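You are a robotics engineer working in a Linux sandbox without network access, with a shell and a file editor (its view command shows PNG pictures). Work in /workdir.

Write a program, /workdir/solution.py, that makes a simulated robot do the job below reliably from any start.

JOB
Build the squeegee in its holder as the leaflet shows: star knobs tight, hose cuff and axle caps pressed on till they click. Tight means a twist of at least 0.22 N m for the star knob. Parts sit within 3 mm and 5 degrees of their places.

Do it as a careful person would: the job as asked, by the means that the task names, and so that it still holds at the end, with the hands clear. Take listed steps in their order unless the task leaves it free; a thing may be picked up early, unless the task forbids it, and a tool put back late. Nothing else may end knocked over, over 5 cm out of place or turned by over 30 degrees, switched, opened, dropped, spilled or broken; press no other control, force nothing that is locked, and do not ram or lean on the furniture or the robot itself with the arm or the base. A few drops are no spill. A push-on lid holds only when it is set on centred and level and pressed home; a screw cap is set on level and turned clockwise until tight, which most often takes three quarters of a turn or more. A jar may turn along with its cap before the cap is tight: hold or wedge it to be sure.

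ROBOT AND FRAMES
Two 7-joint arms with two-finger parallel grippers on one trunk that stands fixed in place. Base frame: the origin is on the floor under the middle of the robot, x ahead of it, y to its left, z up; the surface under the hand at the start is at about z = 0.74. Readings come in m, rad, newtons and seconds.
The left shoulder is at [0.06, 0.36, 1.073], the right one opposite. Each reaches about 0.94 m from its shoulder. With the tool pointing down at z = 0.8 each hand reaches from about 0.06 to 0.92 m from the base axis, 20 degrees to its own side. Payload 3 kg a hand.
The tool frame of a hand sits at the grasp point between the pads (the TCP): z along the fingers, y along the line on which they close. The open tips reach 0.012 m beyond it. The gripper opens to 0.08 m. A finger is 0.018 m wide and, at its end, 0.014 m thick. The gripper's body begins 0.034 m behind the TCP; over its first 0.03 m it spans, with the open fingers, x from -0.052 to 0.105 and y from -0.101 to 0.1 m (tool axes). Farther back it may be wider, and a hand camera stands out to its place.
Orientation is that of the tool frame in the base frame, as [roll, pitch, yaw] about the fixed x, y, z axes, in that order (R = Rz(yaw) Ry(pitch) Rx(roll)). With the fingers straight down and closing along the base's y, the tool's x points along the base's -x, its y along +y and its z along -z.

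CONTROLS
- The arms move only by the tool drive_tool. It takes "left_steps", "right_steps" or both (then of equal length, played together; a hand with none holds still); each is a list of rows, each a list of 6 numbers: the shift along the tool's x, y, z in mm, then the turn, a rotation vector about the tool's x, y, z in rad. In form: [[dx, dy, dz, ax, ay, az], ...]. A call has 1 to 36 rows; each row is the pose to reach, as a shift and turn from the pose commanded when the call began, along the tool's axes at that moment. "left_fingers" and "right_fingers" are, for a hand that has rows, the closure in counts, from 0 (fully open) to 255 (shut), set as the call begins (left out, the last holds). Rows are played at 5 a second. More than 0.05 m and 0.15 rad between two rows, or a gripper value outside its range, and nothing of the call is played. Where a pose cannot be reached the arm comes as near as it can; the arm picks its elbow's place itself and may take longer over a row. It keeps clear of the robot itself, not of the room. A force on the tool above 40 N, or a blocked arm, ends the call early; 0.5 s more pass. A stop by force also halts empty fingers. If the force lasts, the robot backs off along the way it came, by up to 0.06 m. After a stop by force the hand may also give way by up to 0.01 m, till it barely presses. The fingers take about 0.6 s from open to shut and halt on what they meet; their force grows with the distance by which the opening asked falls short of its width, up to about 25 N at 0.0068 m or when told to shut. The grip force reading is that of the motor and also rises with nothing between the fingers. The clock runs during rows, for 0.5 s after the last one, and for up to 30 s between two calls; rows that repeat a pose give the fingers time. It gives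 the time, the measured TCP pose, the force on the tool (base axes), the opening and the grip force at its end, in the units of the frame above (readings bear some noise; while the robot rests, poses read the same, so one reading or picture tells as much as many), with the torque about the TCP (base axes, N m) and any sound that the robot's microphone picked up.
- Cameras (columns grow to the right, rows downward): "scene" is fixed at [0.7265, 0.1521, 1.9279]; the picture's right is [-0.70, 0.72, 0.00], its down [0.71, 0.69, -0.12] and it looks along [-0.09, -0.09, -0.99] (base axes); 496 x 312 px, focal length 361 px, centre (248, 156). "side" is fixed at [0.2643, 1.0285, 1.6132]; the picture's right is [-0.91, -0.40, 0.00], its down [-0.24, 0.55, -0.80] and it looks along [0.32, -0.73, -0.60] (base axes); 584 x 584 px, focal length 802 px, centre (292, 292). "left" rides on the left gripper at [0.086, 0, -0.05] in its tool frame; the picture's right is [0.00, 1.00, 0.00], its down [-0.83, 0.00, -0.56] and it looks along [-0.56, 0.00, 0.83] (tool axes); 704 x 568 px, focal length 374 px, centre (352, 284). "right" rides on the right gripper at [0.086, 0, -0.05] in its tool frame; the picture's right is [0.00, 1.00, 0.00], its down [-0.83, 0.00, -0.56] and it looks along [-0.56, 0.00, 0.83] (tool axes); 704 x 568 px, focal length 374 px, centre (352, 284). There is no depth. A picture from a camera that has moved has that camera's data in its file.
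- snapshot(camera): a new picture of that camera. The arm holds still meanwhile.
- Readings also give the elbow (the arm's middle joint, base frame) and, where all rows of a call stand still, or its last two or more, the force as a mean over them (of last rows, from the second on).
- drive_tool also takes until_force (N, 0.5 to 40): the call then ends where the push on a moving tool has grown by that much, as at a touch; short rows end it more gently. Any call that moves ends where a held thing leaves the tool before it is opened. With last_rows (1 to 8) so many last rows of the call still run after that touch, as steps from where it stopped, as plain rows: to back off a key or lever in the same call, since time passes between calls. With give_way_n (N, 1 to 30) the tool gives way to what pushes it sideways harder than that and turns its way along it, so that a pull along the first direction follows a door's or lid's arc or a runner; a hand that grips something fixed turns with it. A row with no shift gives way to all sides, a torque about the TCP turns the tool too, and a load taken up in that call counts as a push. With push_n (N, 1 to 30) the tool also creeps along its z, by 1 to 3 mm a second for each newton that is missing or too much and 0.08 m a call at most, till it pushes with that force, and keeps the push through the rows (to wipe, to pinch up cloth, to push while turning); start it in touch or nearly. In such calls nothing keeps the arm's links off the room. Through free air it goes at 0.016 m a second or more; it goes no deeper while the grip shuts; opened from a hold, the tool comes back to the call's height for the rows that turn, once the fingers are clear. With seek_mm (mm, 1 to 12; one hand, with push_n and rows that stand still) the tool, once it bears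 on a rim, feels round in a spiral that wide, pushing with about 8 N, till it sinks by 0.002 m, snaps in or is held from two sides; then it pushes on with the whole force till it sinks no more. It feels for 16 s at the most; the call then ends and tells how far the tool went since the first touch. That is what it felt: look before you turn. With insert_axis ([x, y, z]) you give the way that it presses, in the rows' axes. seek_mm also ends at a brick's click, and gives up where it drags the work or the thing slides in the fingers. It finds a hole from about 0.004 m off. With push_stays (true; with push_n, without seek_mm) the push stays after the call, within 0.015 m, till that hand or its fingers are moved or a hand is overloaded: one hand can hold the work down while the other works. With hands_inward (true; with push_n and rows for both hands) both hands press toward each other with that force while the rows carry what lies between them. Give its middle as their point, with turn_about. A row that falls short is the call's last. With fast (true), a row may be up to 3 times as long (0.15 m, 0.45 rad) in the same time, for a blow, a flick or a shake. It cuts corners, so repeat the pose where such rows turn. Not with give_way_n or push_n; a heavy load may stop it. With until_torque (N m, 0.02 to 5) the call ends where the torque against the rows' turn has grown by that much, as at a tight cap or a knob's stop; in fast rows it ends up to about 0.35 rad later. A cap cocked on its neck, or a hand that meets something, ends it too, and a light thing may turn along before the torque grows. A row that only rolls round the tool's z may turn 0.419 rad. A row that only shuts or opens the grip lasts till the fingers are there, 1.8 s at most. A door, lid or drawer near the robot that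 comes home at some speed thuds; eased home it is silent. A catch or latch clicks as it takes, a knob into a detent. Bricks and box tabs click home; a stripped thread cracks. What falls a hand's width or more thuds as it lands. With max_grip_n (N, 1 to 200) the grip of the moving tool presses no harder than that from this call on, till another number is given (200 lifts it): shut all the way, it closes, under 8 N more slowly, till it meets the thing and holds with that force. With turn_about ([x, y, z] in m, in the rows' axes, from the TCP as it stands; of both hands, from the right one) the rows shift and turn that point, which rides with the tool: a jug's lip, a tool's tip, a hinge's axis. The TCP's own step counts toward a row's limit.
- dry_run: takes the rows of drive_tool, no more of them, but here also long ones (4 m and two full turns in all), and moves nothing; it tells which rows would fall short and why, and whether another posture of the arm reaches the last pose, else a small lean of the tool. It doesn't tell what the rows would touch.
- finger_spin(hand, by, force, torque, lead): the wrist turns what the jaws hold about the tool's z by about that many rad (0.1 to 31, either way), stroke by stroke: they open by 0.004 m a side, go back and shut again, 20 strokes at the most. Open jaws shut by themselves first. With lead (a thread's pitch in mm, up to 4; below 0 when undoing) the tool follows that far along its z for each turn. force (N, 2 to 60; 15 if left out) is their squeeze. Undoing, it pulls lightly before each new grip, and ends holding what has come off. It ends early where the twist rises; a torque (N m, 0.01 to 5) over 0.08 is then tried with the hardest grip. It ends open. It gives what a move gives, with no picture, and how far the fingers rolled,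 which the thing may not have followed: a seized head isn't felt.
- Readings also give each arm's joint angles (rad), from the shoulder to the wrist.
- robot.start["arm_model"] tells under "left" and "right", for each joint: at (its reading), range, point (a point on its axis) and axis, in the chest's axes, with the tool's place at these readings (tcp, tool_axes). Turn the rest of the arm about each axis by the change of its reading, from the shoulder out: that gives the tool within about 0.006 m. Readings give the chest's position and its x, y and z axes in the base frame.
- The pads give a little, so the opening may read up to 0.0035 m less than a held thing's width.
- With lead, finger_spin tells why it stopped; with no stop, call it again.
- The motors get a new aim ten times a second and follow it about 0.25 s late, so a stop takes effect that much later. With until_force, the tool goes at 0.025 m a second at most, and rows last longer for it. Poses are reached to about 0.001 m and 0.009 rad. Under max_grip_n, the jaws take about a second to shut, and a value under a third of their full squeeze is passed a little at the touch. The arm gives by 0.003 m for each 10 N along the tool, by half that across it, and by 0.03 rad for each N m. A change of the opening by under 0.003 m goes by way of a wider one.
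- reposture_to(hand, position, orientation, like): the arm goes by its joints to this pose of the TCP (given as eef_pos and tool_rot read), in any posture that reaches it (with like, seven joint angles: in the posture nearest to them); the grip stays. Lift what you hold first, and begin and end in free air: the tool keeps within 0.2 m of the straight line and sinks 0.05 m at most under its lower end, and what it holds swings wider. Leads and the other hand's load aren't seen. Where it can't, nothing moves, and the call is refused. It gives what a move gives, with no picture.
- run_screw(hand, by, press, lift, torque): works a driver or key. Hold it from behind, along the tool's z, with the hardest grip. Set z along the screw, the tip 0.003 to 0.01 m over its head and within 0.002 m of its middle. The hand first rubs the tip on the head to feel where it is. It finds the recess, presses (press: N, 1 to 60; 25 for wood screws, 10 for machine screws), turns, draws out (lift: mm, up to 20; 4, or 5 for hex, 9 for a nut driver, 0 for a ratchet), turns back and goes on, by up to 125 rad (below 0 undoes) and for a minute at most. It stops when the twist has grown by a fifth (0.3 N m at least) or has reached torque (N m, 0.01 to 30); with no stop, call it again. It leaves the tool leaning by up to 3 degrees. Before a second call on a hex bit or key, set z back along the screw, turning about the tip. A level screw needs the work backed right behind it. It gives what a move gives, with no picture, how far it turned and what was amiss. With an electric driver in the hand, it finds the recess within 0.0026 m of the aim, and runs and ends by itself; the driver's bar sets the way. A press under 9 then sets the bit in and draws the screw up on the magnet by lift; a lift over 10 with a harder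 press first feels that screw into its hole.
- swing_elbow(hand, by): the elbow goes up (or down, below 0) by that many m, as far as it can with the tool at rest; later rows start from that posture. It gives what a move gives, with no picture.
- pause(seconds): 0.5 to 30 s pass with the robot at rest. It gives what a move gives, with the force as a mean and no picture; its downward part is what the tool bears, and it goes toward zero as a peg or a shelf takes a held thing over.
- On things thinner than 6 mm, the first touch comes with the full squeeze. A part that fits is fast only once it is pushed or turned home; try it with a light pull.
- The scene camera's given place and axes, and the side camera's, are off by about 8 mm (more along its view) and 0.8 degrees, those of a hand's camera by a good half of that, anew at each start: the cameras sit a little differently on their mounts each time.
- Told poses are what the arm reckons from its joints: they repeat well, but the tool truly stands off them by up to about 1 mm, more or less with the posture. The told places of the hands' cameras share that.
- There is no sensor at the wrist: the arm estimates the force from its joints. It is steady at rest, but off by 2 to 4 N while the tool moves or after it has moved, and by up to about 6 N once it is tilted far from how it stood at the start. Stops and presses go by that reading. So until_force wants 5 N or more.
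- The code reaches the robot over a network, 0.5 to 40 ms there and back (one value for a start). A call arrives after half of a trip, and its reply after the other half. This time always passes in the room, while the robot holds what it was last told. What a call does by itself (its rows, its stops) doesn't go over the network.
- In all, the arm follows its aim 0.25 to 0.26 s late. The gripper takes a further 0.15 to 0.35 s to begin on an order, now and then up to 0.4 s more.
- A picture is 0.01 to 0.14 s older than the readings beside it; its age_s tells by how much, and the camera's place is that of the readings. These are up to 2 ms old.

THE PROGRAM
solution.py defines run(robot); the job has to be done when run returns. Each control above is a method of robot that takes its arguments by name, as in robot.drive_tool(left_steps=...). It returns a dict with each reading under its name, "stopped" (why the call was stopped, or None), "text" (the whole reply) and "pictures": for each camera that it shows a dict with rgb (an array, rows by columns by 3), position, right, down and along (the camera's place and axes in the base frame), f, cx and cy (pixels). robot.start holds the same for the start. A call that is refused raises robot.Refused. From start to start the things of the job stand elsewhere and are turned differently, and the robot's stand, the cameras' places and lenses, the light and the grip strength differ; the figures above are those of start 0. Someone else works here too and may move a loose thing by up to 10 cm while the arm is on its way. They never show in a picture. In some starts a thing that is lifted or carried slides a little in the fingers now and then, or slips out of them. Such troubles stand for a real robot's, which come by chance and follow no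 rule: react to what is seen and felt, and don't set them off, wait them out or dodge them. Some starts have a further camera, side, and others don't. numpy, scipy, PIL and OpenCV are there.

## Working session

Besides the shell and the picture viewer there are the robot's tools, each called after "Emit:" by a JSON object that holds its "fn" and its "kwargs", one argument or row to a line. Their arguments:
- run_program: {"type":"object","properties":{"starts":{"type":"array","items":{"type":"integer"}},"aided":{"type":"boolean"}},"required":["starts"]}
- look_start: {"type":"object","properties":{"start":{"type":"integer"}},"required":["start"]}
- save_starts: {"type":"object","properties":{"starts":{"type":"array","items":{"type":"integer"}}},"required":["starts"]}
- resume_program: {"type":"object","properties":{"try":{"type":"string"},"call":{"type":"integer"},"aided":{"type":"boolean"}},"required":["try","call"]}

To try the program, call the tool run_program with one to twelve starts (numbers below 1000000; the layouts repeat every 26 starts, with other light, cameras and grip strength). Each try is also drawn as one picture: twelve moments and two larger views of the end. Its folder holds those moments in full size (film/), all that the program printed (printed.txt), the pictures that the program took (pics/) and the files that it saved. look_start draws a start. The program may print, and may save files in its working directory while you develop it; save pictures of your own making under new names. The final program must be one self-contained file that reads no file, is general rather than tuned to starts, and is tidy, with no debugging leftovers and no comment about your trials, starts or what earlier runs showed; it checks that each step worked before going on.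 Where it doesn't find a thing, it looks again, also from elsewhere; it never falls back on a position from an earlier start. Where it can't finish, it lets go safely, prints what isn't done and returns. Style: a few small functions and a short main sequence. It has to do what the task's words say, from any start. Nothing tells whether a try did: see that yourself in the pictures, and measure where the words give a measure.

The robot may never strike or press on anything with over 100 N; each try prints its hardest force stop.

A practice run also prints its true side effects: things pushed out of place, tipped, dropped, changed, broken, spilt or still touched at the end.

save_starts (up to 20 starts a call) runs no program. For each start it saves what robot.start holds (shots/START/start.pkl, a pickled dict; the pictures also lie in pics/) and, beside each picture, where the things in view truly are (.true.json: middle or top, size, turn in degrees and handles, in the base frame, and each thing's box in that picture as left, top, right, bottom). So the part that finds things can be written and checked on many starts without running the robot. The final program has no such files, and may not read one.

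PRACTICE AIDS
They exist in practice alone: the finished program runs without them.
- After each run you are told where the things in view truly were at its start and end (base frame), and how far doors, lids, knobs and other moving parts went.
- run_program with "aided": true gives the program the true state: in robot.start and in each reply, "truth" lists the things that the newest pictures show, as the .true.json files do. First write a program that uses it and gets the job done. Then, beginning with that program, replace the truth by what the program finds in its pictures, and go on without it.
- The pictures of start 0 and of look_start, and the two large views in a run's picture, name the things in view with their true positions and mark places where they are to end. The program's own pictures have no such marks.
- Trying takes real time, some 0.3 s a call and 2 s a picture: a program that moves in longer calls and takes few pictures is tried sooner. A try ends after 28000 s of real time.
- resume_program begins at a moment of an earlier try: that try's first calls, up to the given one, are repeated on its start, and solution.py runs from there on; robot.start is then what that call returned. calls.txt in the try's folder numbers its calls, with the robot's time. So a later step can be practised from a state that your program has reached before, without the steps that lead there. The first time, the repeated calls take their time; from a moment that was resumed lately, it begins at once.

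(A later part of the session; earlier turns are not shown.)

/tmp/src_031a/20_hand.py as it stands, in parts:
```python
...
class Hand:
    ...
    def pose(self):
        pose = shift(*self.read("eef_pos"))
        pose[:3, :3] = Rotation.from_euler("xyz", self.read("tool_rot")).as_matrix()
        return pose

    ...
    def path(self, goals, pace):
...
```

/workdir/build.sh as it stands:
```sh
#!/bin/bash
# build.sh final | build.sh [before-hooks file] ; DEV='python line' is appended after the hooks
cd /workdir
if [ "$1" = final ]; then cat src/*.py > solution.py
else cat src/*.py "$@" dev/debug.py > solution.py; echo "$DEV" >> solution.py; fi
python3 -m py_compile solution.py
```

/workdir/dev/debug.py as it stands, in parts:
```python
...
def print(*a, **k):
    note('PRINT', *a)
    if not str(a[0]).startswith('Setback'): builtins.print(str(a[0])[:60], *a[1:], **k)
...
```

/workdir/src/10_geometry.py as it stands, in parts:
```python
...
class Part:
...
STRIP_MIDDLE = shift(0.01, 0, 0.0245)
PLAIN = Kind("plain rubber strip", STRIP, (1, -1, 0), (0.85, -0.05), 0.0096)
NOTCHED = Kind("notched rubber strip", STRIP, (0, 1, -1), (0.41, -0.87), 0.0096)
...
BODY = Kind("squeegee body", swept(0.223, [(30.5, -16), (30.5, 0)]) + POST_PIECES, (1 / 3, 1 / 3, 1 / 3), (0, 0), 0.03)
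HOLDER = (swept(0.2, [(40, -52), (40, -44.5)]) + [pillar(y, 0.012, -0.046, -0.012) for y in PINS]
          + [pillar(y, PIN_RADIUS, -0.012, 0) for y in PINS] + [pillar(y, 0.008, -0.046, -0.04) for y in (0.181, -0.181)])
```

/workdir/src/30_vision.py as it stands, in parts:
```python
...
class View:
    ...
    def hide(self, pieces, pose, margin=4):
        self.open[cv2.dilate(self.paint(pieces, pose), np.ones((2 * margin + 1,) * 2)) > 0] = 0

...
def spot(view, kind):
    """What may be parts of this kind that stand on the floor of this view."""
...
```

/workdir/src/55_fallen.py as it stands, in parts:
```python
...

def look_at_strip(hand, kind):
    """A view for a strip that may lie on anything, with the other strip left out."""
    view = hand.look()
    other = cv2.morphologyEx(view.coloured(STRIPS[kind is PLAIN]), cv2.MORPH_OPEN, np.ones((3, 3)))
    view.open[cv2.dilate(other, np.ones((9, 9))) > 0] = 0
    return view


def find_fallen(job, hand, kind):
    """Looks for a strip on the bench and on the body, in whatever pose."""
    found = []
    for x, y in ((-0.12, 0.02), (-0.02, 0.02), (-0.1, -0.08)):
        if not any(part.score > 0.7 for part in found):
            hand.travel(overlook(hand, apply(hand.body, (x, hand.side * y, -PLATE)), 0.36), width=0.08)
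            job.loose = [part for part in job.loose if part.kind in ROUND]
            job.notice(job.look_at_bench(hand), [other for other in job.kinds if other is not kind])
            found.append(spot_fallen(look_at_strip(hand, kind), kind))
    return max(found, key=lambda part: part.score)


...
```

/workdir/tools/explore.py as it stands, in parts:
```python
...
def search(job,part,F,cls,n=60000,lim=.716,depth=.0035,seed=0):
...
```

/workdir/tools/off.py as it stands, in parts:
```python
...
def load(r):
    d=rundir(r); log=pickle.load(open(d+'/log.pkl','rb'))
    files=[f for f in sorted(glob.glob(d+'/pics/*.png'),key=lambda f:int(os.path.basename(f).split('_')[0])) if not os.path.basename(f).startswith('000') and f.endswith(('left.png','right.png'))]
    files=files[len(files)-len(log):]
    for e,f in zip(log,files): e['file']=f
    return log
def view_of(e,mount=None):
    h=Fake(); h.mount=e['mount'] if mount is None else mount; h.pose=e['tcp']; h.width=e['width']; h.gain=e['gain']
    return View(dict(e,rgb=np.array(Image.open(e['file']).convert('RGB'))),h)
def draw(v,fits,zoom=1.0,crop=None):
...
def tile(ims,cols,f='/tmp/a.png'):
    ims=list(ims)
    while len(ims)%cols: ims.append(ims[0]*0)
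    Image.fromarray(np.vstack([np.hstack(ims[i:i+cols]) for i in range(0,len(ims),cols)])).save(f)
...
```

```bash
cd /workdir; cat tools/tr.sh; ls runs/031_start124; grep -n "STEP\|PRINT\|TROUBLE\|FALLEN\|LIFT\|LOOSE" runs/031_start124/trace.txt | cut -c1-420
```

```text
#!/bin/bash
# tr.sh RUNDIR fromcall tocall : compact trace
awk -v a=$2 -v b=$3 '{c=substr($2,2)+0} c>=a && c<=b' $1/trace.txt | sed -E -e "s/\{[^}]*\}//" -e 's/stopped in row ([0-9]+).*the force on the tool changed.*/TOUCH\1/' -e 's/\| stopped in row [0-9]+ \([a-z ]*\)//' -e 's/ T \[[^]]*\]//' -e 's/stops so far[^|]*\|?//' -e 's/, / /g' -e 's/^\[[0-9]+ (c[0-9]+ v-?[0-9]+) [0-9]+\]/\1/' | cut -c1-${W:-200}
calls.txt
film
film.png
layout.pkl
log.pkl
pics
printed.txt
solution.py
state_35.pkl
state_37.pkl
state_81.pkl
trace.txt
1:[0 c0 v-1 0] STEP 0 survey
22:[88 c35 v14 206] LOOSE 19 [('knob', 925, -261, 0.78), ('cuff', 839, -378, 0.81), ('bush', 595, -394, 0.72), ('grid', 654, -390, 0.64), ('washer', 729, 457, 0.91), ('knob', 933, 394, 0.71), ('wheel', 864, 323, 0.58), ('bush', 657, 291, 0.9), ('knob', 603, 549, 0.53), ('cap', 770, 405, 0.47), ('washer', 833, -239, 1.0), ('wheel', 633, -282, 0.93), ('washer', 768, -121, 0.76), ('knob', 753, -250, 0.74), ('cap', 664, 
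23:[88 c35 v14 206] STEP 0 <lambda>
25:[88 c35 v14 206] STEP 0 seat_body
30:[99 c37 v15 215] STEP 0 plain rubber strip
37:[117 c44 v17 270] PRINT Setback: the fingers struck the plain rubber strip.
41:[124 c49 v19 339] FALLEN plain rubber strip 0.73 [0.619 0.017 0.766] z [0.27 0.06 0.96] x [ 0.96  0.02 -0.28]
42:[124 c49 v19 342] LIFT 0.73 [0.6193 0.0167 0.7657] [0.27 0.06 0.96] 1.2 ('right', [21.7, -160.0, 47.5], 0.0296)
45:[142 c52 v20 353] PRINT Setback: the plain rubber strip is not where it was.
50:[151 c58 v22 421] FALLEN plain rubber strip 0.71 [0.62  0.017 0.766] z [0.22 0.06 0.97] x [ 0.97  0.03 -0.22]
51:[151 c58 v22 422] LIFT 0.71 [0.6204 0.0172 0.7655] [0.22 0.06 0.97] 1.2 ('right', [12.1, -120.0, 47.5], 0.0196)
54:[169 c61 v23 434] PRINT Setback: the plain rubber strip is not where it was.
59:[178 c67 v25 489] FALLEN plain rubber strip 0.71 [0.621 0.015 0.767] z [0.23 0.03 0.97] x [ 0.97  0.03 -0.23]
60:[178 c67 v25 490] LIFT 0.71 [0.6206 0.0154 0.7667] [0.23 0.03 0.97] 0.9 ('right', [21.7, -160.0, 47.5], 0.0296)
63:[196 c70 v26 502] PRINT Setback: the plain rubber strip is not where it was.
68:[205 c76 v28 575] FALLEN plain rubber strip 0.75 [0.62  0.015 0.768] z [0.27 0.02 0.96] x [ 0.96  0.03 -0.27]
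69:[205 c76 v28 576] LIFT 0.75 [0.6198 0.0147 0.7681] [0.27 0.02 0.96] 1.2 ('right', [12.1, -120.0, 47.5], 0.0196)
72:[223 c79 v29 587] PRINT Setback: the plain rubber strip is not where it was.
76:[225 c81 v29 590] STEP 1 notched rubber strip
84:[248 c89 v31 645] PRINT Setback: the fingers struck the notched rubber strip.
88:[254 c94 v33 717] FALLEN notched rubber strip 0.73 [0.651 0.045 0.77 ] z [0.2  0.03 0.98] x [ 0.98  0.01 -0.2 ]
89:[254 c94 v33 717] LIFT 0.73 [0.6507 0.0449 0.7704] [0.2  0.03 0.98] -0.3 ('left', [8.4, 100.0, 47.5], 0.0296)
91:[270 c96 v34 727] LIFT 0.44 [0.6477 0.0451 0.7612] [0.24 0.04 0.97] -0.3 ('left', [8.4, 100.0, 47.5], 0.0296)
97:[276 c101 v34 736] PRINT Setback: the fingers struck the notched rubber strip.
103:[307 c112 v40 896] FALLEN notched rubber strip 0.69 [0.653 0.046 0.765] z [ 0.04 -0.01  1.  ] x [ 1.    0.01 -0.04]
109:[335 c119 v42 947] PRINT Setback: the fingers struck the notched rubber strip.
113:[342 c124 v44 1008] FALLEN notched rubber strip 0.73 [0.651 0.05  0.77 ] z [0.19 0.03 0.98] x [ 0.98 -0.   -0.19]
114:[342 c124 v44 1009] LIFT 0.73 [0.6509 0.0504 0.7699] [0.19 0.03 0.98] -0.3 ('left', [8.4, 100.0, 47.5], 0.0296)
116:[357 c126 v45 1017] PRINT Setback: the notched rubber strip is not where it was.
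120:[364 c131 v47 1068] FALLEN notched rubber strip 0.73 [0.651 0.045 0.772] z [0.2  0.01 0.98] x [ 0.98  0.01 -0.2 ]
121:[364 c131 v47 1068] LIFT 0.73 [0.6509 0.0447 0.7717] [0.2  0.01 0.98] -0.3 ('left', [8.4, 100.0, 47.5], 0.0296)
123:[379 c133 v48 1080] LIFT 0.32 [0.6473 0.0469 0.7628] [0.27 0.07 0.96] -0.3 ('left', [8.4, 100.0, 47.5], 0.0296)
129:[385 c138 v48 1086] PRINT Setback: the fingers struck the notched rubber strip.
134:[391 c141 v48 1090] PRINT The squeegee is built.
135:[391 c141 v48 1090] PRINT real s 1090 cpu 163
```

```bash
cd /workdir; cat tools/off.py; cat tools/state.py; cat res.sh; ls shots/20; python3 - <<'E'
import json
d=json.load(open('/workdir/shots/20/pics/000_scene.true.json')) if __import__('os').path.exists('/workdir/shots/20/pics/000_scene.true.json') else None
t = d.get('things', d) if isinstance(d, dict) else d
for x in t:
    if any(k in x['name'] for k in ('strip','cover','body')): print({k:v for k,v in x.items() if k!='box'})
E
```

```text
"""offline access to the program's code and to the views of a run"""
import glob,pickle,sys,os,json
from PIL import Image
exec(''.join(open(f).read() for f in sorted(glob.glob('/workdir/src/*.py'))))
np.set_printoptions(precision=4,suppress=True,linewidth=200)
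Kind.__repr__=lambda s:s.name
KINDS={k.name:k for k in (PLAIN,NOTCHED,COVER)+ROUND}
def mm(p): return np.round(untwist(p)*1000,1).tolist()
class Fake: pass
def rundir(r):
    r=str(r)
    return r if os.path.isdir(r) and '/' in r else sorted(glob.glob(f'/workdir/runs/{int(r):03d}_*'))[0]
def load(r):
    d=rundir(r); log=pickle.load(open(d+'/log.pkl','rb'))
    files=[f for f in sorted(glob.glob(d+'/pics/*.png'),key=lambda f:int(os.path.basename(f).split('_')[0])) if not os.path.basename(f).startswith('000') and f.endswith(('left.png','right.png'))]
    files=files[len(files)-len(log):]
    for e,f in zip(log,files): e['file']=f
    return log
def view_of(e,mount=None):
    h=Fake(); h.mount=e['mount'] if mount is None else mount; h.pose=e['tcp']; h.width=e['width']; h.gain=e['gain']
    return View(dict(e,rgb=np.array(Image.open(e['file']).convert('RGB'))),h)
def draw(v,fits,zoom=1.0,crop=None):
    im=np.clip(v.rgb,0,255).astype(np.uint8)
    M=np.array([[zoom,0,0],[0,zoom,0]],float); size=(int(704*zoom),int(568*zoom))
    if crop is not None: M[:,2]=crop[2]/2-zoom*np.array(crop[:2]); size=(crop[2],crop[2])
    im=cv2.warpAffine(im,M,size,flags=cv2.INTER_CUBIC) if zoom>=1 or crop is not None else cv2.resize(im,size,interpolation=cv2.INTER_AREA)
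    for name,pose in fits:
        k=KINDS.get(name); p,n=outline(v,k,pose) if k else slot_edges(v,pose); uv=v.project(apply(pose,p)); uv=uv[v.shows(uv)]
        for q in np.round(uv@M[:,:2].T+M[:,2]).astype(int):
            if 0<=q[0]<size[0]-1 and 0<=q[1]<size[1]-1: im[q[1]:q[1]+1+(zoom>=.7),q[0]:q[0]+1+(zoom>=.7)]=(255,0,255) if k else (0,255,0)
    return im
def tile(ims,cols,f='/tmp/a.png'):
    ims=list(ims)
    while len(ims)%cols: ims.append(ims[0]*0)
    Image.fromarray(np.vstack([np.hstack(ims[i:i+cols]) for i in range(0,len(ims),cols)])).save(f)
if __name__=='__main__':
    log=load(sys.argv[1]); cols=int(sys.argv[2]); zoom=float(sys.argv[3]); idx=[]
    for a in sys.argv[4:]: idx+=list(range(*map(int,a.split(':')))) if ':' in a else [int(a)]
    ims=[]
    for i in idx or range(len(log)):
        if i>=len(log): break
        e=log[i]; v=view_of(e); last={}
        for n,_,p,s in e['fits']: last[n]=p
        crop=None
        if zoom>1.5:
            ps=[(n,p) for n,p in last.items() if n!='body']
            crop=(*(v.project(apply(ps[-1][1],[0,0,KINDS[ps[-1][0]].height/2])) if ps else (352,400)),int(os.environ.get('SZ',360)))
        im=draw(v,last.items(),zoom,crop); cv2.putText(im,f"{i} {e['tag']}",(4,16),0,0.5,(255,0,255),2); ims.append(im)
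    tile(ims,cols)
"""offline job from a saved state"""
import sys; sys.path.insert(0,'/workdir/tools')
from off import *
def job_of(d,call):
    st=pickle.load(open(f'{d}/state_{call}.pkl','rb')); job=Job.__new__(Job); job.hands=[]
    for x in st['hands']:
        h=Hand.__new__(Hand); h.__dict__.update(x); h.readings=st['readings']; job.hands.append(h)
    job.missed=None; job.tried=[]; job.body=st['body']; job.leaflet=st['leaflet']
    job.loose,job.built=([Part(KINDS[n],p,s) for n,p,s in st[k]] for k in('loose','built'))
    job.retrying=False; job.todo=[STEPS[i] for i in st.get('todo',range(len(job.built),len(STEPS)))]
    return job
#!/bin/bash
# res.sh RUNDIR CALL 'code' : builds a solution that goes on from a mark
cd /workdir
python3 - "$1" "$2" "$3" <<'P'
import sys,pickle,base64
run,call,code=sys.argv[1:]
open('/tmp/r.py','w').write('\n\ndef run(robot):\n    job = restore(robot, "%s")\n'%base64.b64encode(open(f'runs/{run}/state_{call}.pkl','rb').read()).decode()+''.join('    '+l+'\n' for l in code.split('\n')))
P
./build.sh /tmp/r.py
pics
start.pkl
{'name': 'notched rubber strip', 'centre': [0.657, 0.05, 0.764], 'size': [0.34, 0.034, 0.049], 'yaw': -90.0, 'tilt': 0, 'foot_top_z': [0.74, 0.789]}
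{'name': 'plain rubber strip', 'centre': [0.612, 0.05, 0.764], 'size': [0.34, 0.034, 0.049], 'yaw': -90.0, 'tilt': 0, 'foot_top_z': [0.74, 0.789]}
{'name': 'clamp cover', 'centre': [0.732, 0.097, 0.744], 'size': [0.336, 0.08, 0.009], 'yaw': -91.0, 'tilt': 0, 'foot_top_z': [0.74, 0.749]}
```

```bash
cd /workdir; W=330 tools/tr.sh runs/031_start124 37 49; W=330 tools/tr.sh runs/031_start124 81 94; python3 tools/off.py runs/031_start124 3 0.7 14 16 17 18 30 31
```

```text
c37 v15   fit body sup 0.62 at [0.8036 0.0506 0.7911] moved [0.0 0.3 0.3 3.1 0.0 -0.6]
c37 v15 SIGHT [0.0 0.0 0.0 0.0 0.0 0.0]
c37 v15 STEP 0 plain rubber strip
c37 v15 MARK before 0 plain rubber strip 37
c38 v15 l travel>go 7 w>0.0800  p [0.6158 0.0506 0.9989] miss [0.4 0.3 -0.3 -0.4 1.0 2.8] F [3.9 -0.1 -1.6] w 0.08 0.2 
c40 v16 l travel>go 18 w>0.0800  p [0.6066 0.1479 0.8586] miss [-0.3 0.1 -0.0 -0.3 -1.6 0.9] F [1.4 1.8 -0.7] w 0.08 0.0 
c42 v17 l pick_arc>go 4 w>0.0220  p [0.6073 0.1479 0.8168] miss [-0.5 -0.3 0.1 -0.3 -1.6 4.6] F [3.4 0.2 -0.4] w 0.0221 0.1 
c43 v17 l pick_arc>feel 8   p [0.6081 0.1478 0.801] miss [0.3 -0.4 9.3 -0.6 -3.5 4.6] F [3.0 1.1 0.5] w 0.0222 0.0 TOUCH6
c44 v17 l pick_arc>feel 4   p [0.6082 0.1485 0.8011] miss [0.4 0.3 9.4 -0.0 5.7 -5.4] F [2.7 1.4 1.4] w 0.0221 0.1 TOUCH3
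c44 v17 PRINT Setback: the fingers struck the plain rubber strip.
c45 v17 l let_go>grip 1 w>0.0301  p [0.6069 0.1483 0.801] miss [-1.3 -0.2 -0.1 0.0 0.0 0.0] F [2.0 0.4 0.5] w 0.0301 0.0 
c46 v17 l let_go>go 4   p [0.6071 0.1484 0.851] miss [-1.1 -0.1 -0.1 0.0 -0.0 0.0] F [2.3 1.3 0.6] w 0.0301 0.0 
c47 v17 l travel>go 18 w>0.0800  p [0.6203 0.0702 1.0188] miss [0.1 -0.1 -0.4 -1.5 -0.0 2.4] F [2.4 1.8 0.2] w 0.0797 0.0 
c49 v19 FALLEN plain rubber strip 0.73 [0.619 0.017 0.766] z [0.27 0.06 0.96] x [ 0.96  0.02 -0.28]
c49 v19 LIFT 0.73 [0.6193 0.0167 0.7657] [0.27 0.06 0.96] 1.2 ('right' [21.7 -160.0 47.5] 0.0296)
c81 v29 r let_go>go 4   p [0.6543 -0.1033 0.9184] miss [0.2 -0.4 0.3 1.1 -3.7 0.6] F [0.9 1.4 -1.3] w 0.08 0.0 
c81 v29 GAVE UP plain rubber strip
c81 v29 STEP 1 notched rubber strip
c81 v29 MARK before 1 notched rubber strip 81
c82 v29 r travel>go 14   p [0.6796 -0.5105 1.0001] miss [-0.2 -0.6 0.1 -1.5 4.4 -3.1] F [0.4 1.0 0.2] w 0.08 0.1 
c83 v29 l travel>go 15 w>0.0800  p [0.6156 0.0501 0.9997] miss [0.2 -0.2 0.5 3.3 -9.0 -0.6] F [4.2 1.8 -1.6] w 0.0797 0.1 
c85 v30 l travel>go 18 w>0.0800  p [0.6521 0.1459 0.8588] miss [0.5 -0.1 0.1 3.4 -4.2 0.7] F [3.3 -0.7 0.1] w 0.0797 0.1 
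c87 v31 l pick_arc>go 9 w>0.0280  p [0.6482 0.1485 0.8161] miss [1.3 -0.3 0.3 -2.6 -3.2 -1.5] F [4.6 2.6 0.6] w 0.0277 0.1 
c88 v31 l pick_arc>feel 8   p [0.6487 0.1487 0.8116] miss [1.8 -0.1 20.8 -0.6 -3.5 -1.5] F [5.6 1.8 0.2] w 0.0276 0.0 TOUCH4
c89 v31 l pick_arc>feel 7   p [0.6479 0.149 0.8115] miss [1.0 0.2 20.7 -0.6 -3.5 -1.5] F [6.4 2.9 0.8] w 0.0274 0.1 TOUCH3
c89 v31 PRINT Setback: the fingers struck the notched rubber strip.
c90 v31 l let_go>grip 1 w>0.0354  p [0.6468 0.1478 0.8128] miss [-1.1 -1.2 1.3 -1.6 2.3 -2.0] F [6.9 1.8 2.3] w 0.035 0.0 
c91 v31 l let_go>go 4   p [0.647 0.1488 0.8615] miss [-0.9 -0.2 0.0 0.0 0.0 -0.0] F [4.2 0.9 -1.4] w 0.0354 0.0 
c92 v31 l travel>go 18 w>0.0800  p [0.6198 0.0696 1.0193] miss [-0.4 -0.7 0.1 -0.4 5.0 3.8] F [4.1 3.4 -0.8] w 0.08 0.1 
c94 v33 FALLEN notched rubber strip 0.73 [0.651 0.045 0.77 ] z [0.2  0.03 0.98] x [ 0.98  0.01 -0.2 ]
c94 v33 LIFT 0.73 [0.6507 0.0449 0.7704] [0.2  0.03 0.98] -0.3 ('left' [8.4 100.0 47.5] 0.0296)
```

View /tmp/a.png

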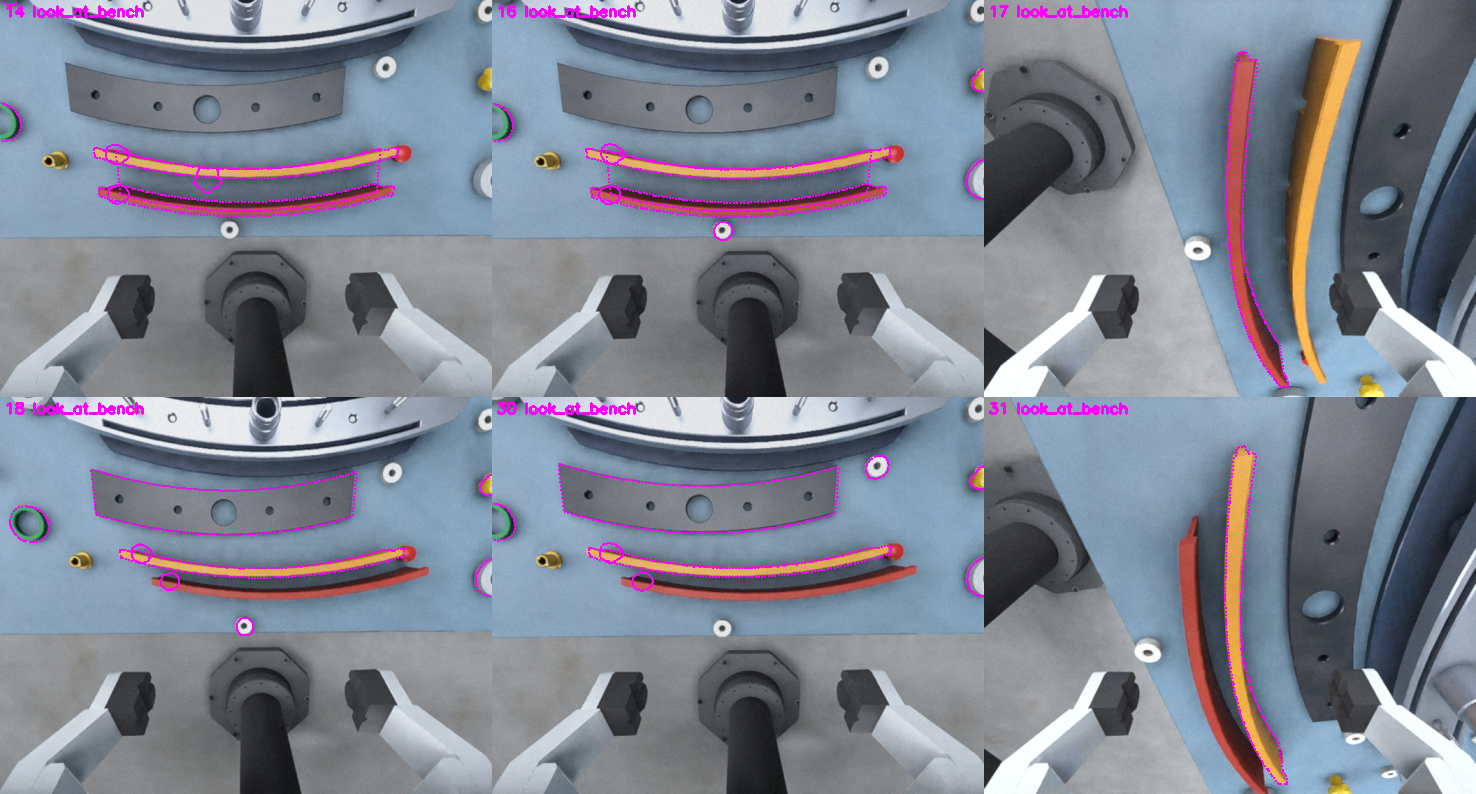

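```bash
cd /workdir; cat > /tmp/cmp.py <<'E'
import sys,re; sys.path.insert(0,'/workdir/tools')
from off import *
ims=[]
for d in sorted(glob.glob('runs/031_*')):
    log=load(d); last=None
    for l in open(d+'/trace.txt'):
        m=re.search(r' v(\d+) \d+\] FALLEN (\w+) rubber strip ([\d.]+) (\[.*?\]) z (\[.*?\])',l)
        if not m: continue
        i=int(m[1]); kind=PLAIN if m[2]=='plain' else NOTCHED
        key=(m[2],np.round(np.array(m[4][1:-1].split(),float)/0.012).tolist())
        if key==last: continue
        last=key
        # first look_at_bench view of this find_fallen
        j=i
        while j-2>=0 and log[j-2]['tag']=='look_at_strip' and log[j-3]['tag']=='look_at_bench' and log[j]['t']-log[j-2]['t']<6: j-=2
        e=log[j-1]; v=view_of(e); v.hide(HOLDER,e['body']); v.hide(BODY.pieces,e['body'])
        try: s=spot(v,kind)[0]
        except Setback: s=Part(kind,np.eye(4))
        print(len(ims),d[-3:],j-1,m[2],'free',m[3],m[4],m[5],'standing %.2f'%s.score,np.round((s.pose@STRIP_MIDDLE)[:3,3],3),flush=True)
        im=draw(view_of(e),[(kind.name,s.pose)] if s.score else [],0.4); cv2.putText(im,f"{len(ims)} {d[-3:]} {m[2]}",(4,16),0,0.5,(255,0,255),2); ims.append(im[:170])
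tile(ims,6)
E
python3 /tmp/cmp.py
```

```text
0 104 19 plain free 0.89 [ 0.573 -0.063  0.753] [-0.94 -0.34  0.07] standing 0.00 [ 0.577 -0.069  0.764]
1 104 27 plain free 0.79 [ 0.615 -0.101  0.765] [0.03 0.01 1.  ] standing 0.00 [ 0.634 -0.123  0.765]
2 104 40 notched free 0.68 [ 0.716 -0.054  0.765] [-0.01  0.05  1.  ] standing 0.06 [ 0.749 -0.069  0.765]
3 104 49 notched free 0.67 [ 0.715 -0.055  0.773] [-0.01 -0.    1.  ] standing 0.13 [ 0.749 -0.069  0.765]
4 104 56 notched free 0.67 [ 0.716 -0.052  0.764] [-0.    0.04  1.  ] standing 0.08 [ 0.749 -0.069  0.764]
5 105 19 plain free 0.73 [ 0.664 -0.042  0.756] [-0.98  0.1   0.16] standing 0.00 [ 0.66  -0.032  0.764]
6 105 30 plain free 0.76 [ 0.62  -0.051  0.763] [-0.96  0.19  0.21] standing 0.00 [ 0.619 -0.041  0.764]
7 105 47 notched free 0.74 [ 0.936 -0.071  0.763] [-0.94  0.08 -0.32] standing 0.00 [ 0.916 -0.07   0.764]
8 105 49 notched free 0.75 [ 0.937 -0.064  0.763] [-0.94  0.09 -0.32] standing 0.00 [0.599 0.106 0.765]
9 105 55 notched free 0.72 [ 0.925 -0.059  0.792] [-0.9   0.08 -0.43] standing 0.00 [ 0.918 -0.06   0.765]
10 105 57 notched free 0.82 [ 0.937 -0.066  0.762] [-0.94  0.09 -0.32] standing 0.01 [0.6   0.31  0.764]
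11 109 21 plain free 0.72 [0.65  0.146 0.815] [ 0.03 -0.01  1.  ] standing 0.00 [0.647 0.143 0.764]
12 109 27 plain free 0.79 [0.593 0.152 0.754] [-0.99  0.12  0.07] standing 0.00 [0.593 0.142 0.764]
13 109 42 notched free 0.69 [0.903 0.152 0.766] [-0.89  0.45  0.06] standing 0.00 [0.852 0.063 0.764]
14 110 19 plain free 0.81 [ 0.716 -0.031  0.772] [0.2  0.03 0.98] standing 0.16 [ 0.721 -0.033  0.765]
15 110 29 notched free 0.81 [ 0.741 -0.05   0.763] [1.   0.04 0.08] standing 0.00 [ 0.756 -0.062  0.764]
16 113 19 plain free 0.72 [0.74  0.05  0.774] [-0.01  0.01  1.  ] standing 0.63 [0.741 0.049 0.765]
17 113 29 notched free 0.72 [0.777 0.049 0.774] [-0.01  0.    1.  ] standing 0.05 [ 0.813 -0.194  0.765]
18 113 33 notched free 0.74 [0.776 0.05  0.775] [0.05 0.02 1.  ] standing 0.66 [0.776 0.052 0.765]
19 113 41 notched free 0.74 [0.774 0.051 0.776] [0.13 0.03 0.99] standing 0.75 [0.776 0.052 0.765]
20 114 19 plain free 0.89 [0.642 0.052 0.757] [-0.98  0.    0.22] standing 0.00 [0.639 0.061 0.764]
21 114 26 plain free 0.88 [0.583 0.052 0.76 ] [-0.96  0.18 -0.19] standing 0.00 [0.586 0.052 0.764]
22 114 33 plain free 0.86 [0.568 0.051 0.754] [-0.99 -0.07  0.08] standing 0.00 [0.572 0.042 0.764]
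23 114 42 notched free 0.8 [0.623 0.044 0.754] [-1.   -0.03  0.07] standing 0.00 [0.621 0.034 0.764]
24 114 49 notched free 0.82 [0.567 0.056 0.759] [-0.98  0.13  0.14] standing 0.00 [0.566 0.044 0.764]
25 114 56 notched free 0.81 [0.565 0.049 0.759] [-0.97  0.19  0.14] standing 0.00 [0.567 0.057 0.764]
26 114 64 notched free 0.71 [0.593 0.052 0.772] [ 0.1  -0.02  0.99] standing 0.00 [0.602 0.059 0.765]
27 118 19 plain free 0.81 [0.764 0.051 0.774] [ 0.53 -0.    0.84] standing 0.11 [0.756 0.043 0.765]
28 118 23 notched free 0.73 [0.652 0.065 0.764] [0.03 0.02 1.  ] standing 0.37 [0.652 0.063 0.764]
29 118 28 notched free 0.75 [0.608 0.073 0.754] [-0.93 -0.37  0.07] standing 0.00 [0.609 0.069 0.764]
30 118 41 plain free 0.83 [0.765 0.05  0.774] [ 0.53 -0.01  0.85] standing 0.10 [0.756 0.043 0.765]
31 119 21 plain free 0.74 [ 0.659 -0.052  0.814] [0.   0.01 1.  ] standing 0.20 [ 0.633 -0.022  0.765]
32 119 27 plain free 0.73 [ 0.614 -0.048  0.755] [-1.    0.05  0.07] standing 0.00 [ 0.614 -0.055  0.764]
33 119 31 notched free 0.72 [ 0.655 -0.052  0.765] [0.02 0.01 1.  ] standing 0.62 [ 0.655 -0.052  0.764]
34 119 40 notched free 0.73 [ 0.798 -0.05   0.777] [-0.19  0.03  0.98] standing 0.00 [0.682 0.261 0.765]
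35 119 46 notched free 0.71 [ 0.796 -0.055  0.786] [-0.24  0.02  0.97] standing 0.00 [ 0.63  -0.258  0.765]
36 119 53 notched free 0.7 [ 0.796 -0.046  0.784] [-0.23 -0.01  0.97] standing 0.00 [0.685 0.261 0.764]
37 119 56 notched free 0.72 [ 0.796 -0.056  0.784] [-0.23  0.01  0.97] standing 0.00 [ 0.622 -0.233  0.764]
38 119 58 notched free 0.72 [ 0.796 -0.041  0.789] [-0.26  0.04  0.97] standing 0.00 [ 0.625 -0.232  0.764]
39 122 19 plain free 0.82 [0.793 0.052 0.816] [ 0.18 -0.    0.98] standing 0.01 [0.71  0.368 0.764]
40 122 23 notched free 0.8 [0.653 0.062 0.765] [ 0.02 -0.01  1.  ] standing 0.74 [0.652 0.063 0.764]
41 122 27 notched free 0.72 [0.642 0.137 0.769] [0.22 0.   0.98] standing 0.68 [0.646 0.137 0.764]
42 122 42 plain free 0.81 [0.793 0.052 0.816] [ 0.18 -0.    0.98] standing 0.01 [0.743 0.198 0.765]
43 124 18 plain free 0.73 [0.619 0.017 0.766] [0.27 0.06 0.96] standing 0.52 [0.625 0.014 0.764]
44 124 32 notched free 0.73 [0.651 0.045 0.77 ] [0.2  0.03 0.98] standing 0.45 [0.654 0.05  0.764]
45 129 31 plain free 0.7 [0.728 0.008 0.773] [-0.01  0.01  1.  ] standing 0.58 [0.729 0.003 0.765]
46 129 41 notched free 0.81 [0.718 0.013 0.779] [-0.77 -0.56 -0.3 ] standing 0.00 [0.698 0.035 0.765]
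47 129 47 notched free 0.72 [0.644 0.052 0.769] [0.22 0.01 0.97] standing 0.36 [0.648 0.05  0.764]
48 129 53 notched free 0.77 [0.609 0.027 0.754] [-0.99 -0.16  0.07] standing 0.00 [0.609 0.034 0.764]
49 133 36 plain free 0.73 [0.671 0.099 0.766] [0.12 0.02 0.99] standing 0.69 [0.674 0.098 0.765]
50 133 38 notched free 0.71 [0.654 0.099 0.765] [0.05 0.   1.  ] standing 0.48 [0.655 0.099 0.764]
51 133 44 plain free 0.74 [0.671 0.099 0.766] [0.12 0.02 0.99] standing 0.69 [0.674 0.098 0.765]
```

View /tmp/a.png

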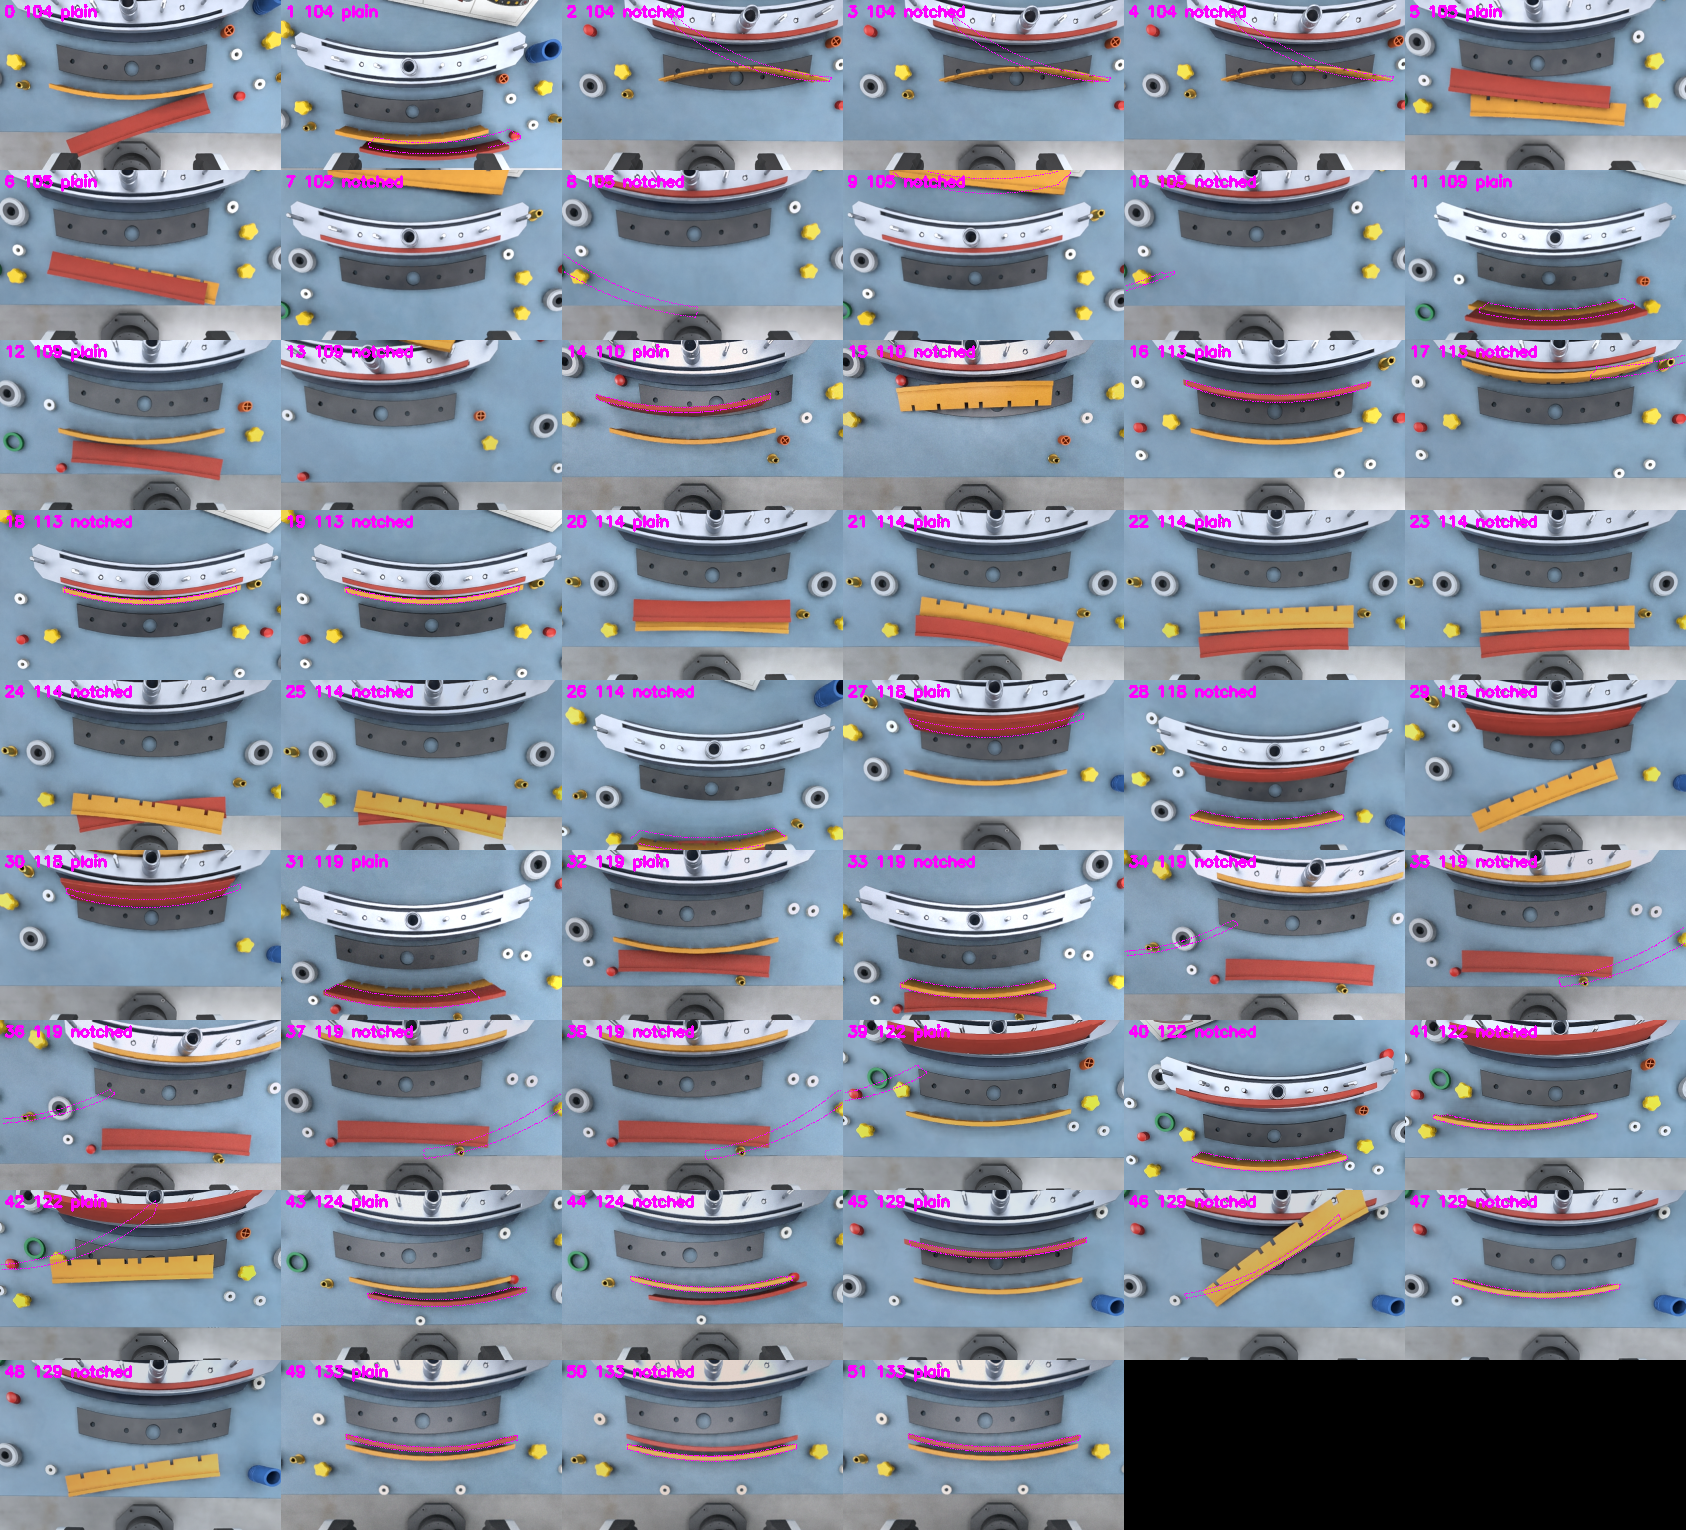

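```bash
cd /workdir; for r in 024 025 026 027 028 029 030; do for d in runs/${r}_*; do [ -f $d/trace.txt ] || continue; echo "$(basename $d): $(grep -c STEP $d/trace.txt) | $(grep 'PRINT Setback' $d/trace.txt | sed -E 's/^\[([0-9]+) .*Setback: (the |a )?/\1 /' | cut -c1-48 | head -4 | tr '\n' ';')"; done; done | cut -c1-240
```

```text
024_start28: 22 | 324 thick washer has slid in the fingers.;384 star knob has slid in the fingers.;415 star knob has slid in the fingers.;446 star knob has slid in the fingers.;
024_start33: 22 | 376 star knob has slid in the fingers.;412 star knob has slid in the fingers.;447 star knob has slid in the fingers.;485 star knob has slid in the fingers.;
024_start37: 22 | 150 fingers missed the thick washer.;189 fingers struck something by the thick washer;226 fingers struck something by the thick washer;300 thick washer is not where it was.;
024_start38: 22 | 112 plain rubber strip did not enter its slot.;146 left hand was stopped: stopped in row 8 (lef;171 plain rubber strip was not found.;190 plain rubber strip was not found.;
024_start39: 22 | 330 star knob is not where it was.;355 star knob has slid in the fingers.;387 star knob has slid in the fingers.;425 star knob has slid in the fingers.;
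024_start40: 22 | 116 fingers struck something by the axle cap.;173 fingers missed the axle cap.;185 right hand was stopped: stopped in row 3 (ri;211 axle cap is not where it was.;
024_start43: 22 | 98 fingers struck something by the bumper wheel.;235 clamp cover has slid in the fingers.;400 star knob has slid in the fingers.;431 star knob has slid in the fingers.;
024_start44: 22 | 400 star knob has slid in the fingers.;434 star knob has slid in the fingers.;470 star knob has slid in the fingers.;515 star knob has slid in the fingers.;
024_start48: 22 | 158 notched rubber strip did not enter its slot.;302 thick washer is not where it was.;424 star knob has slid in the fingers.;457 star knob has slid in the fingers.;
024_start50: 22 | 322 star knob has slid in the fingers.;363 star knob has slid in the fingers.;404 star knob has slid in the fingers.;443 star knob has slid in the fingers.;
024_start55: 22 | 376 star knob has slid in the fingers.;408 star knob has slid in the fingers.;442 star knob has slid in the fingers.;476 star knob has slid in the fingers.;
024_start58: 22 | 109 right hand was stopped: stopped in row 8 (ri;134 plain rubber strip was not found.;153 plain rubber strip was not found.;173 plain rubber strip was not found.;
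025_start0: 14 | 
025_start10: 3 | [254 c136 v34 402] PRINT Setback the right hand ;
025_start13: 14 | 253 thick washer has slid in the fingers.;602 star knob is not where it was.;
025_start14: 6 | 
025_start15: 3 | [126 c56 v19 236] PRINT Setback the right hand w;[225 c118 v31 367] PRINT Setback the right hand ;[348 c192 v44 520] PRINT Setback the right hand ;
025_start21: 3 | [179 c94 v26 299] PRINT Setback the left hand wa;
025_start24: 14 | 338 star knob is not where it was.;
025_start25: 3 | 150 squeegee body has slid in the fingers.;199 squeegee body has slid in the fingers.;229 squeegee body has slid in the fingers.;258 left hand was stopped: stopped in row 5 (lef;
025_start3: 3 | 133 squeegee body has slid in the fingers.;166 left hand was stopped: stopped in row 15 (le;176 left hand was stopped: stopped in row 3 (lef;186 left hand was stopped: stopped in row 3 (lef;
025_start4: 14 | 109 fingers struck the plain rubber strip.;818 star knob has slid in the fingers.;
025_start5: 3 | [189 c97 v26 323] PRINT Setback the left hand wa;
025_start8: 6 | 352 right hand was stopped: stopped in row 9 (ri;
026_start10: 15 | 111 left hand was stopped: stopped in row 4 (lef;[500 c248 v53 718] PRINT Setback a axle cap is n;540 left hand was stopped: out of reach.;579 left hand was stopped: out of reach.;
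026_start15: 15 | [381 c183 v41 580] PRINT Setback the right hand ;523 right hand was stopped: out of reach.;570 right hand was stopped: out of reach.;611 right hand was stopped: out of reach.;
026_start5: 20 | 144 notched rubber strip did not enter its slot.;183 notched rubber strip did not enter its slot.;[322 c152 v37 499] PRINT Setback the right hand ;[390 c187 v41 600] PRINT Setback the left hand w;
026_start51: 23 | 
026_start54: 23 | 1270 right hand was stopped: stopped in row 11 (;
026_start59: 23 | 368 thick washer is not where it was.;
026_start60: 23 | 247 body did not go home.;433 fingers struck something by the thick washer;
026_start63: 23 | 
026_start66: 23 | 109 thick washer is not where it was.;1480 debris grid did not go home.;1540 debris grid did not go home.;1599 debris grid did not go home.;
026_start69: 23 | 171 notched rubber strip is not where it was.;248 left hand was stopped: stopped in row 10 (le;
026_start81: 23 | 180 left hand was stopped: stopped in row 2 (lef;217 fingers struck something by the axle cap.;
026_start84: 23 | 
027_start84: 0 | 
028_start100: 23 | 1562 right hand was stopped: stopped in row 7 (r;1613 axle cap is not where it was.;
028_start102: 23 | 1485 left hand was stopped: stopped in row 23 (l;1590 left hand was stopped: stopped in row 15 (l;
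028_start51: 14 | 279 fingers struck the plain rubber strip.;1850 move was refused: row 3 steps farther than ;2280 no star knob was found.;2358 no star knob was found.;
028_start80: 23 | 259 thick washer is not where it was.;1461 left hand was stopped: stopped in row 21 (l;
028_start81: 14 | 
028_start82: 23 | 828 star knob has slid in the fingers.;
028_start85: 23 | 
028_start90: 23 | 
028_start91: 23 | 258 thick washer is not where it was.;
028_start94: 23 | 1534 left hand was stopped: stopped in row 17 (l;
028_start95: 23 | 608 star knob is not where it was.;1139 star knob has slid in the fingers.;1172 star knob has slid in the fingers.;
028_start97: 23 | 
029_start106: 23 | 238 dropped on purpose.;678 star knob did not go on.;1283 star knob came off its stud.;1463 star knob did not go on.;
029_start107: 3 | 
029_start108: 23 | 288 right hand was stopped: out of reach.;381 dropped on purpose.;1719 left hand was stopped: out of reach.;1788 right hand was stopped: out of reach.;
029_start81: 3 | 
030_start104: 23 | 1668 axle cap is not where it was.;
030_start105: 23 | 
030_start109: 4 | 118 left hand was stopped: stopped in row 11 (le;149 plain rubber strip was not found.;172 plain rubber strip was not found.;196 plain rubber strip was not found.;
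030_start110: 23 | 264 left hand was stopped: stopped in row 20 (le;1452 right hand was stopped: stopped in row 19 (;1538 right hand was stopped: stopped in row 10 (;
030_start112: 23 | 1695 right hand was stopped: stopped in row 24 (;
030_start113: 23 | 1610 bumper wheel is not where it was.;
030_start114: 4 | 150 left hand was stopped: stopped in row 11 (le;184 plain rubber strip was not found.;212 plain rubber strip was not found.;242 plain rubber strip was not found.;
030_start115: 23 | 1592 neck seal is not where it was.;
030_start118: 23 | 1047 star knob is not where it was.;
030_start119: 23 | 1185 star knob is not where it was.;1652 bumper wheel did not go on.;
030_start129: 3 | 170 body has slid in the fingers.;195 body was not seen clearly.;199 body was not seen clearly.;202 body was not seen clearly.;
030_start133: 23 | 580 star knob has slid in the fingers.;2133 no axle cap was found.;2212 no axle cap was found.;2291 no axle cap was found.;
```

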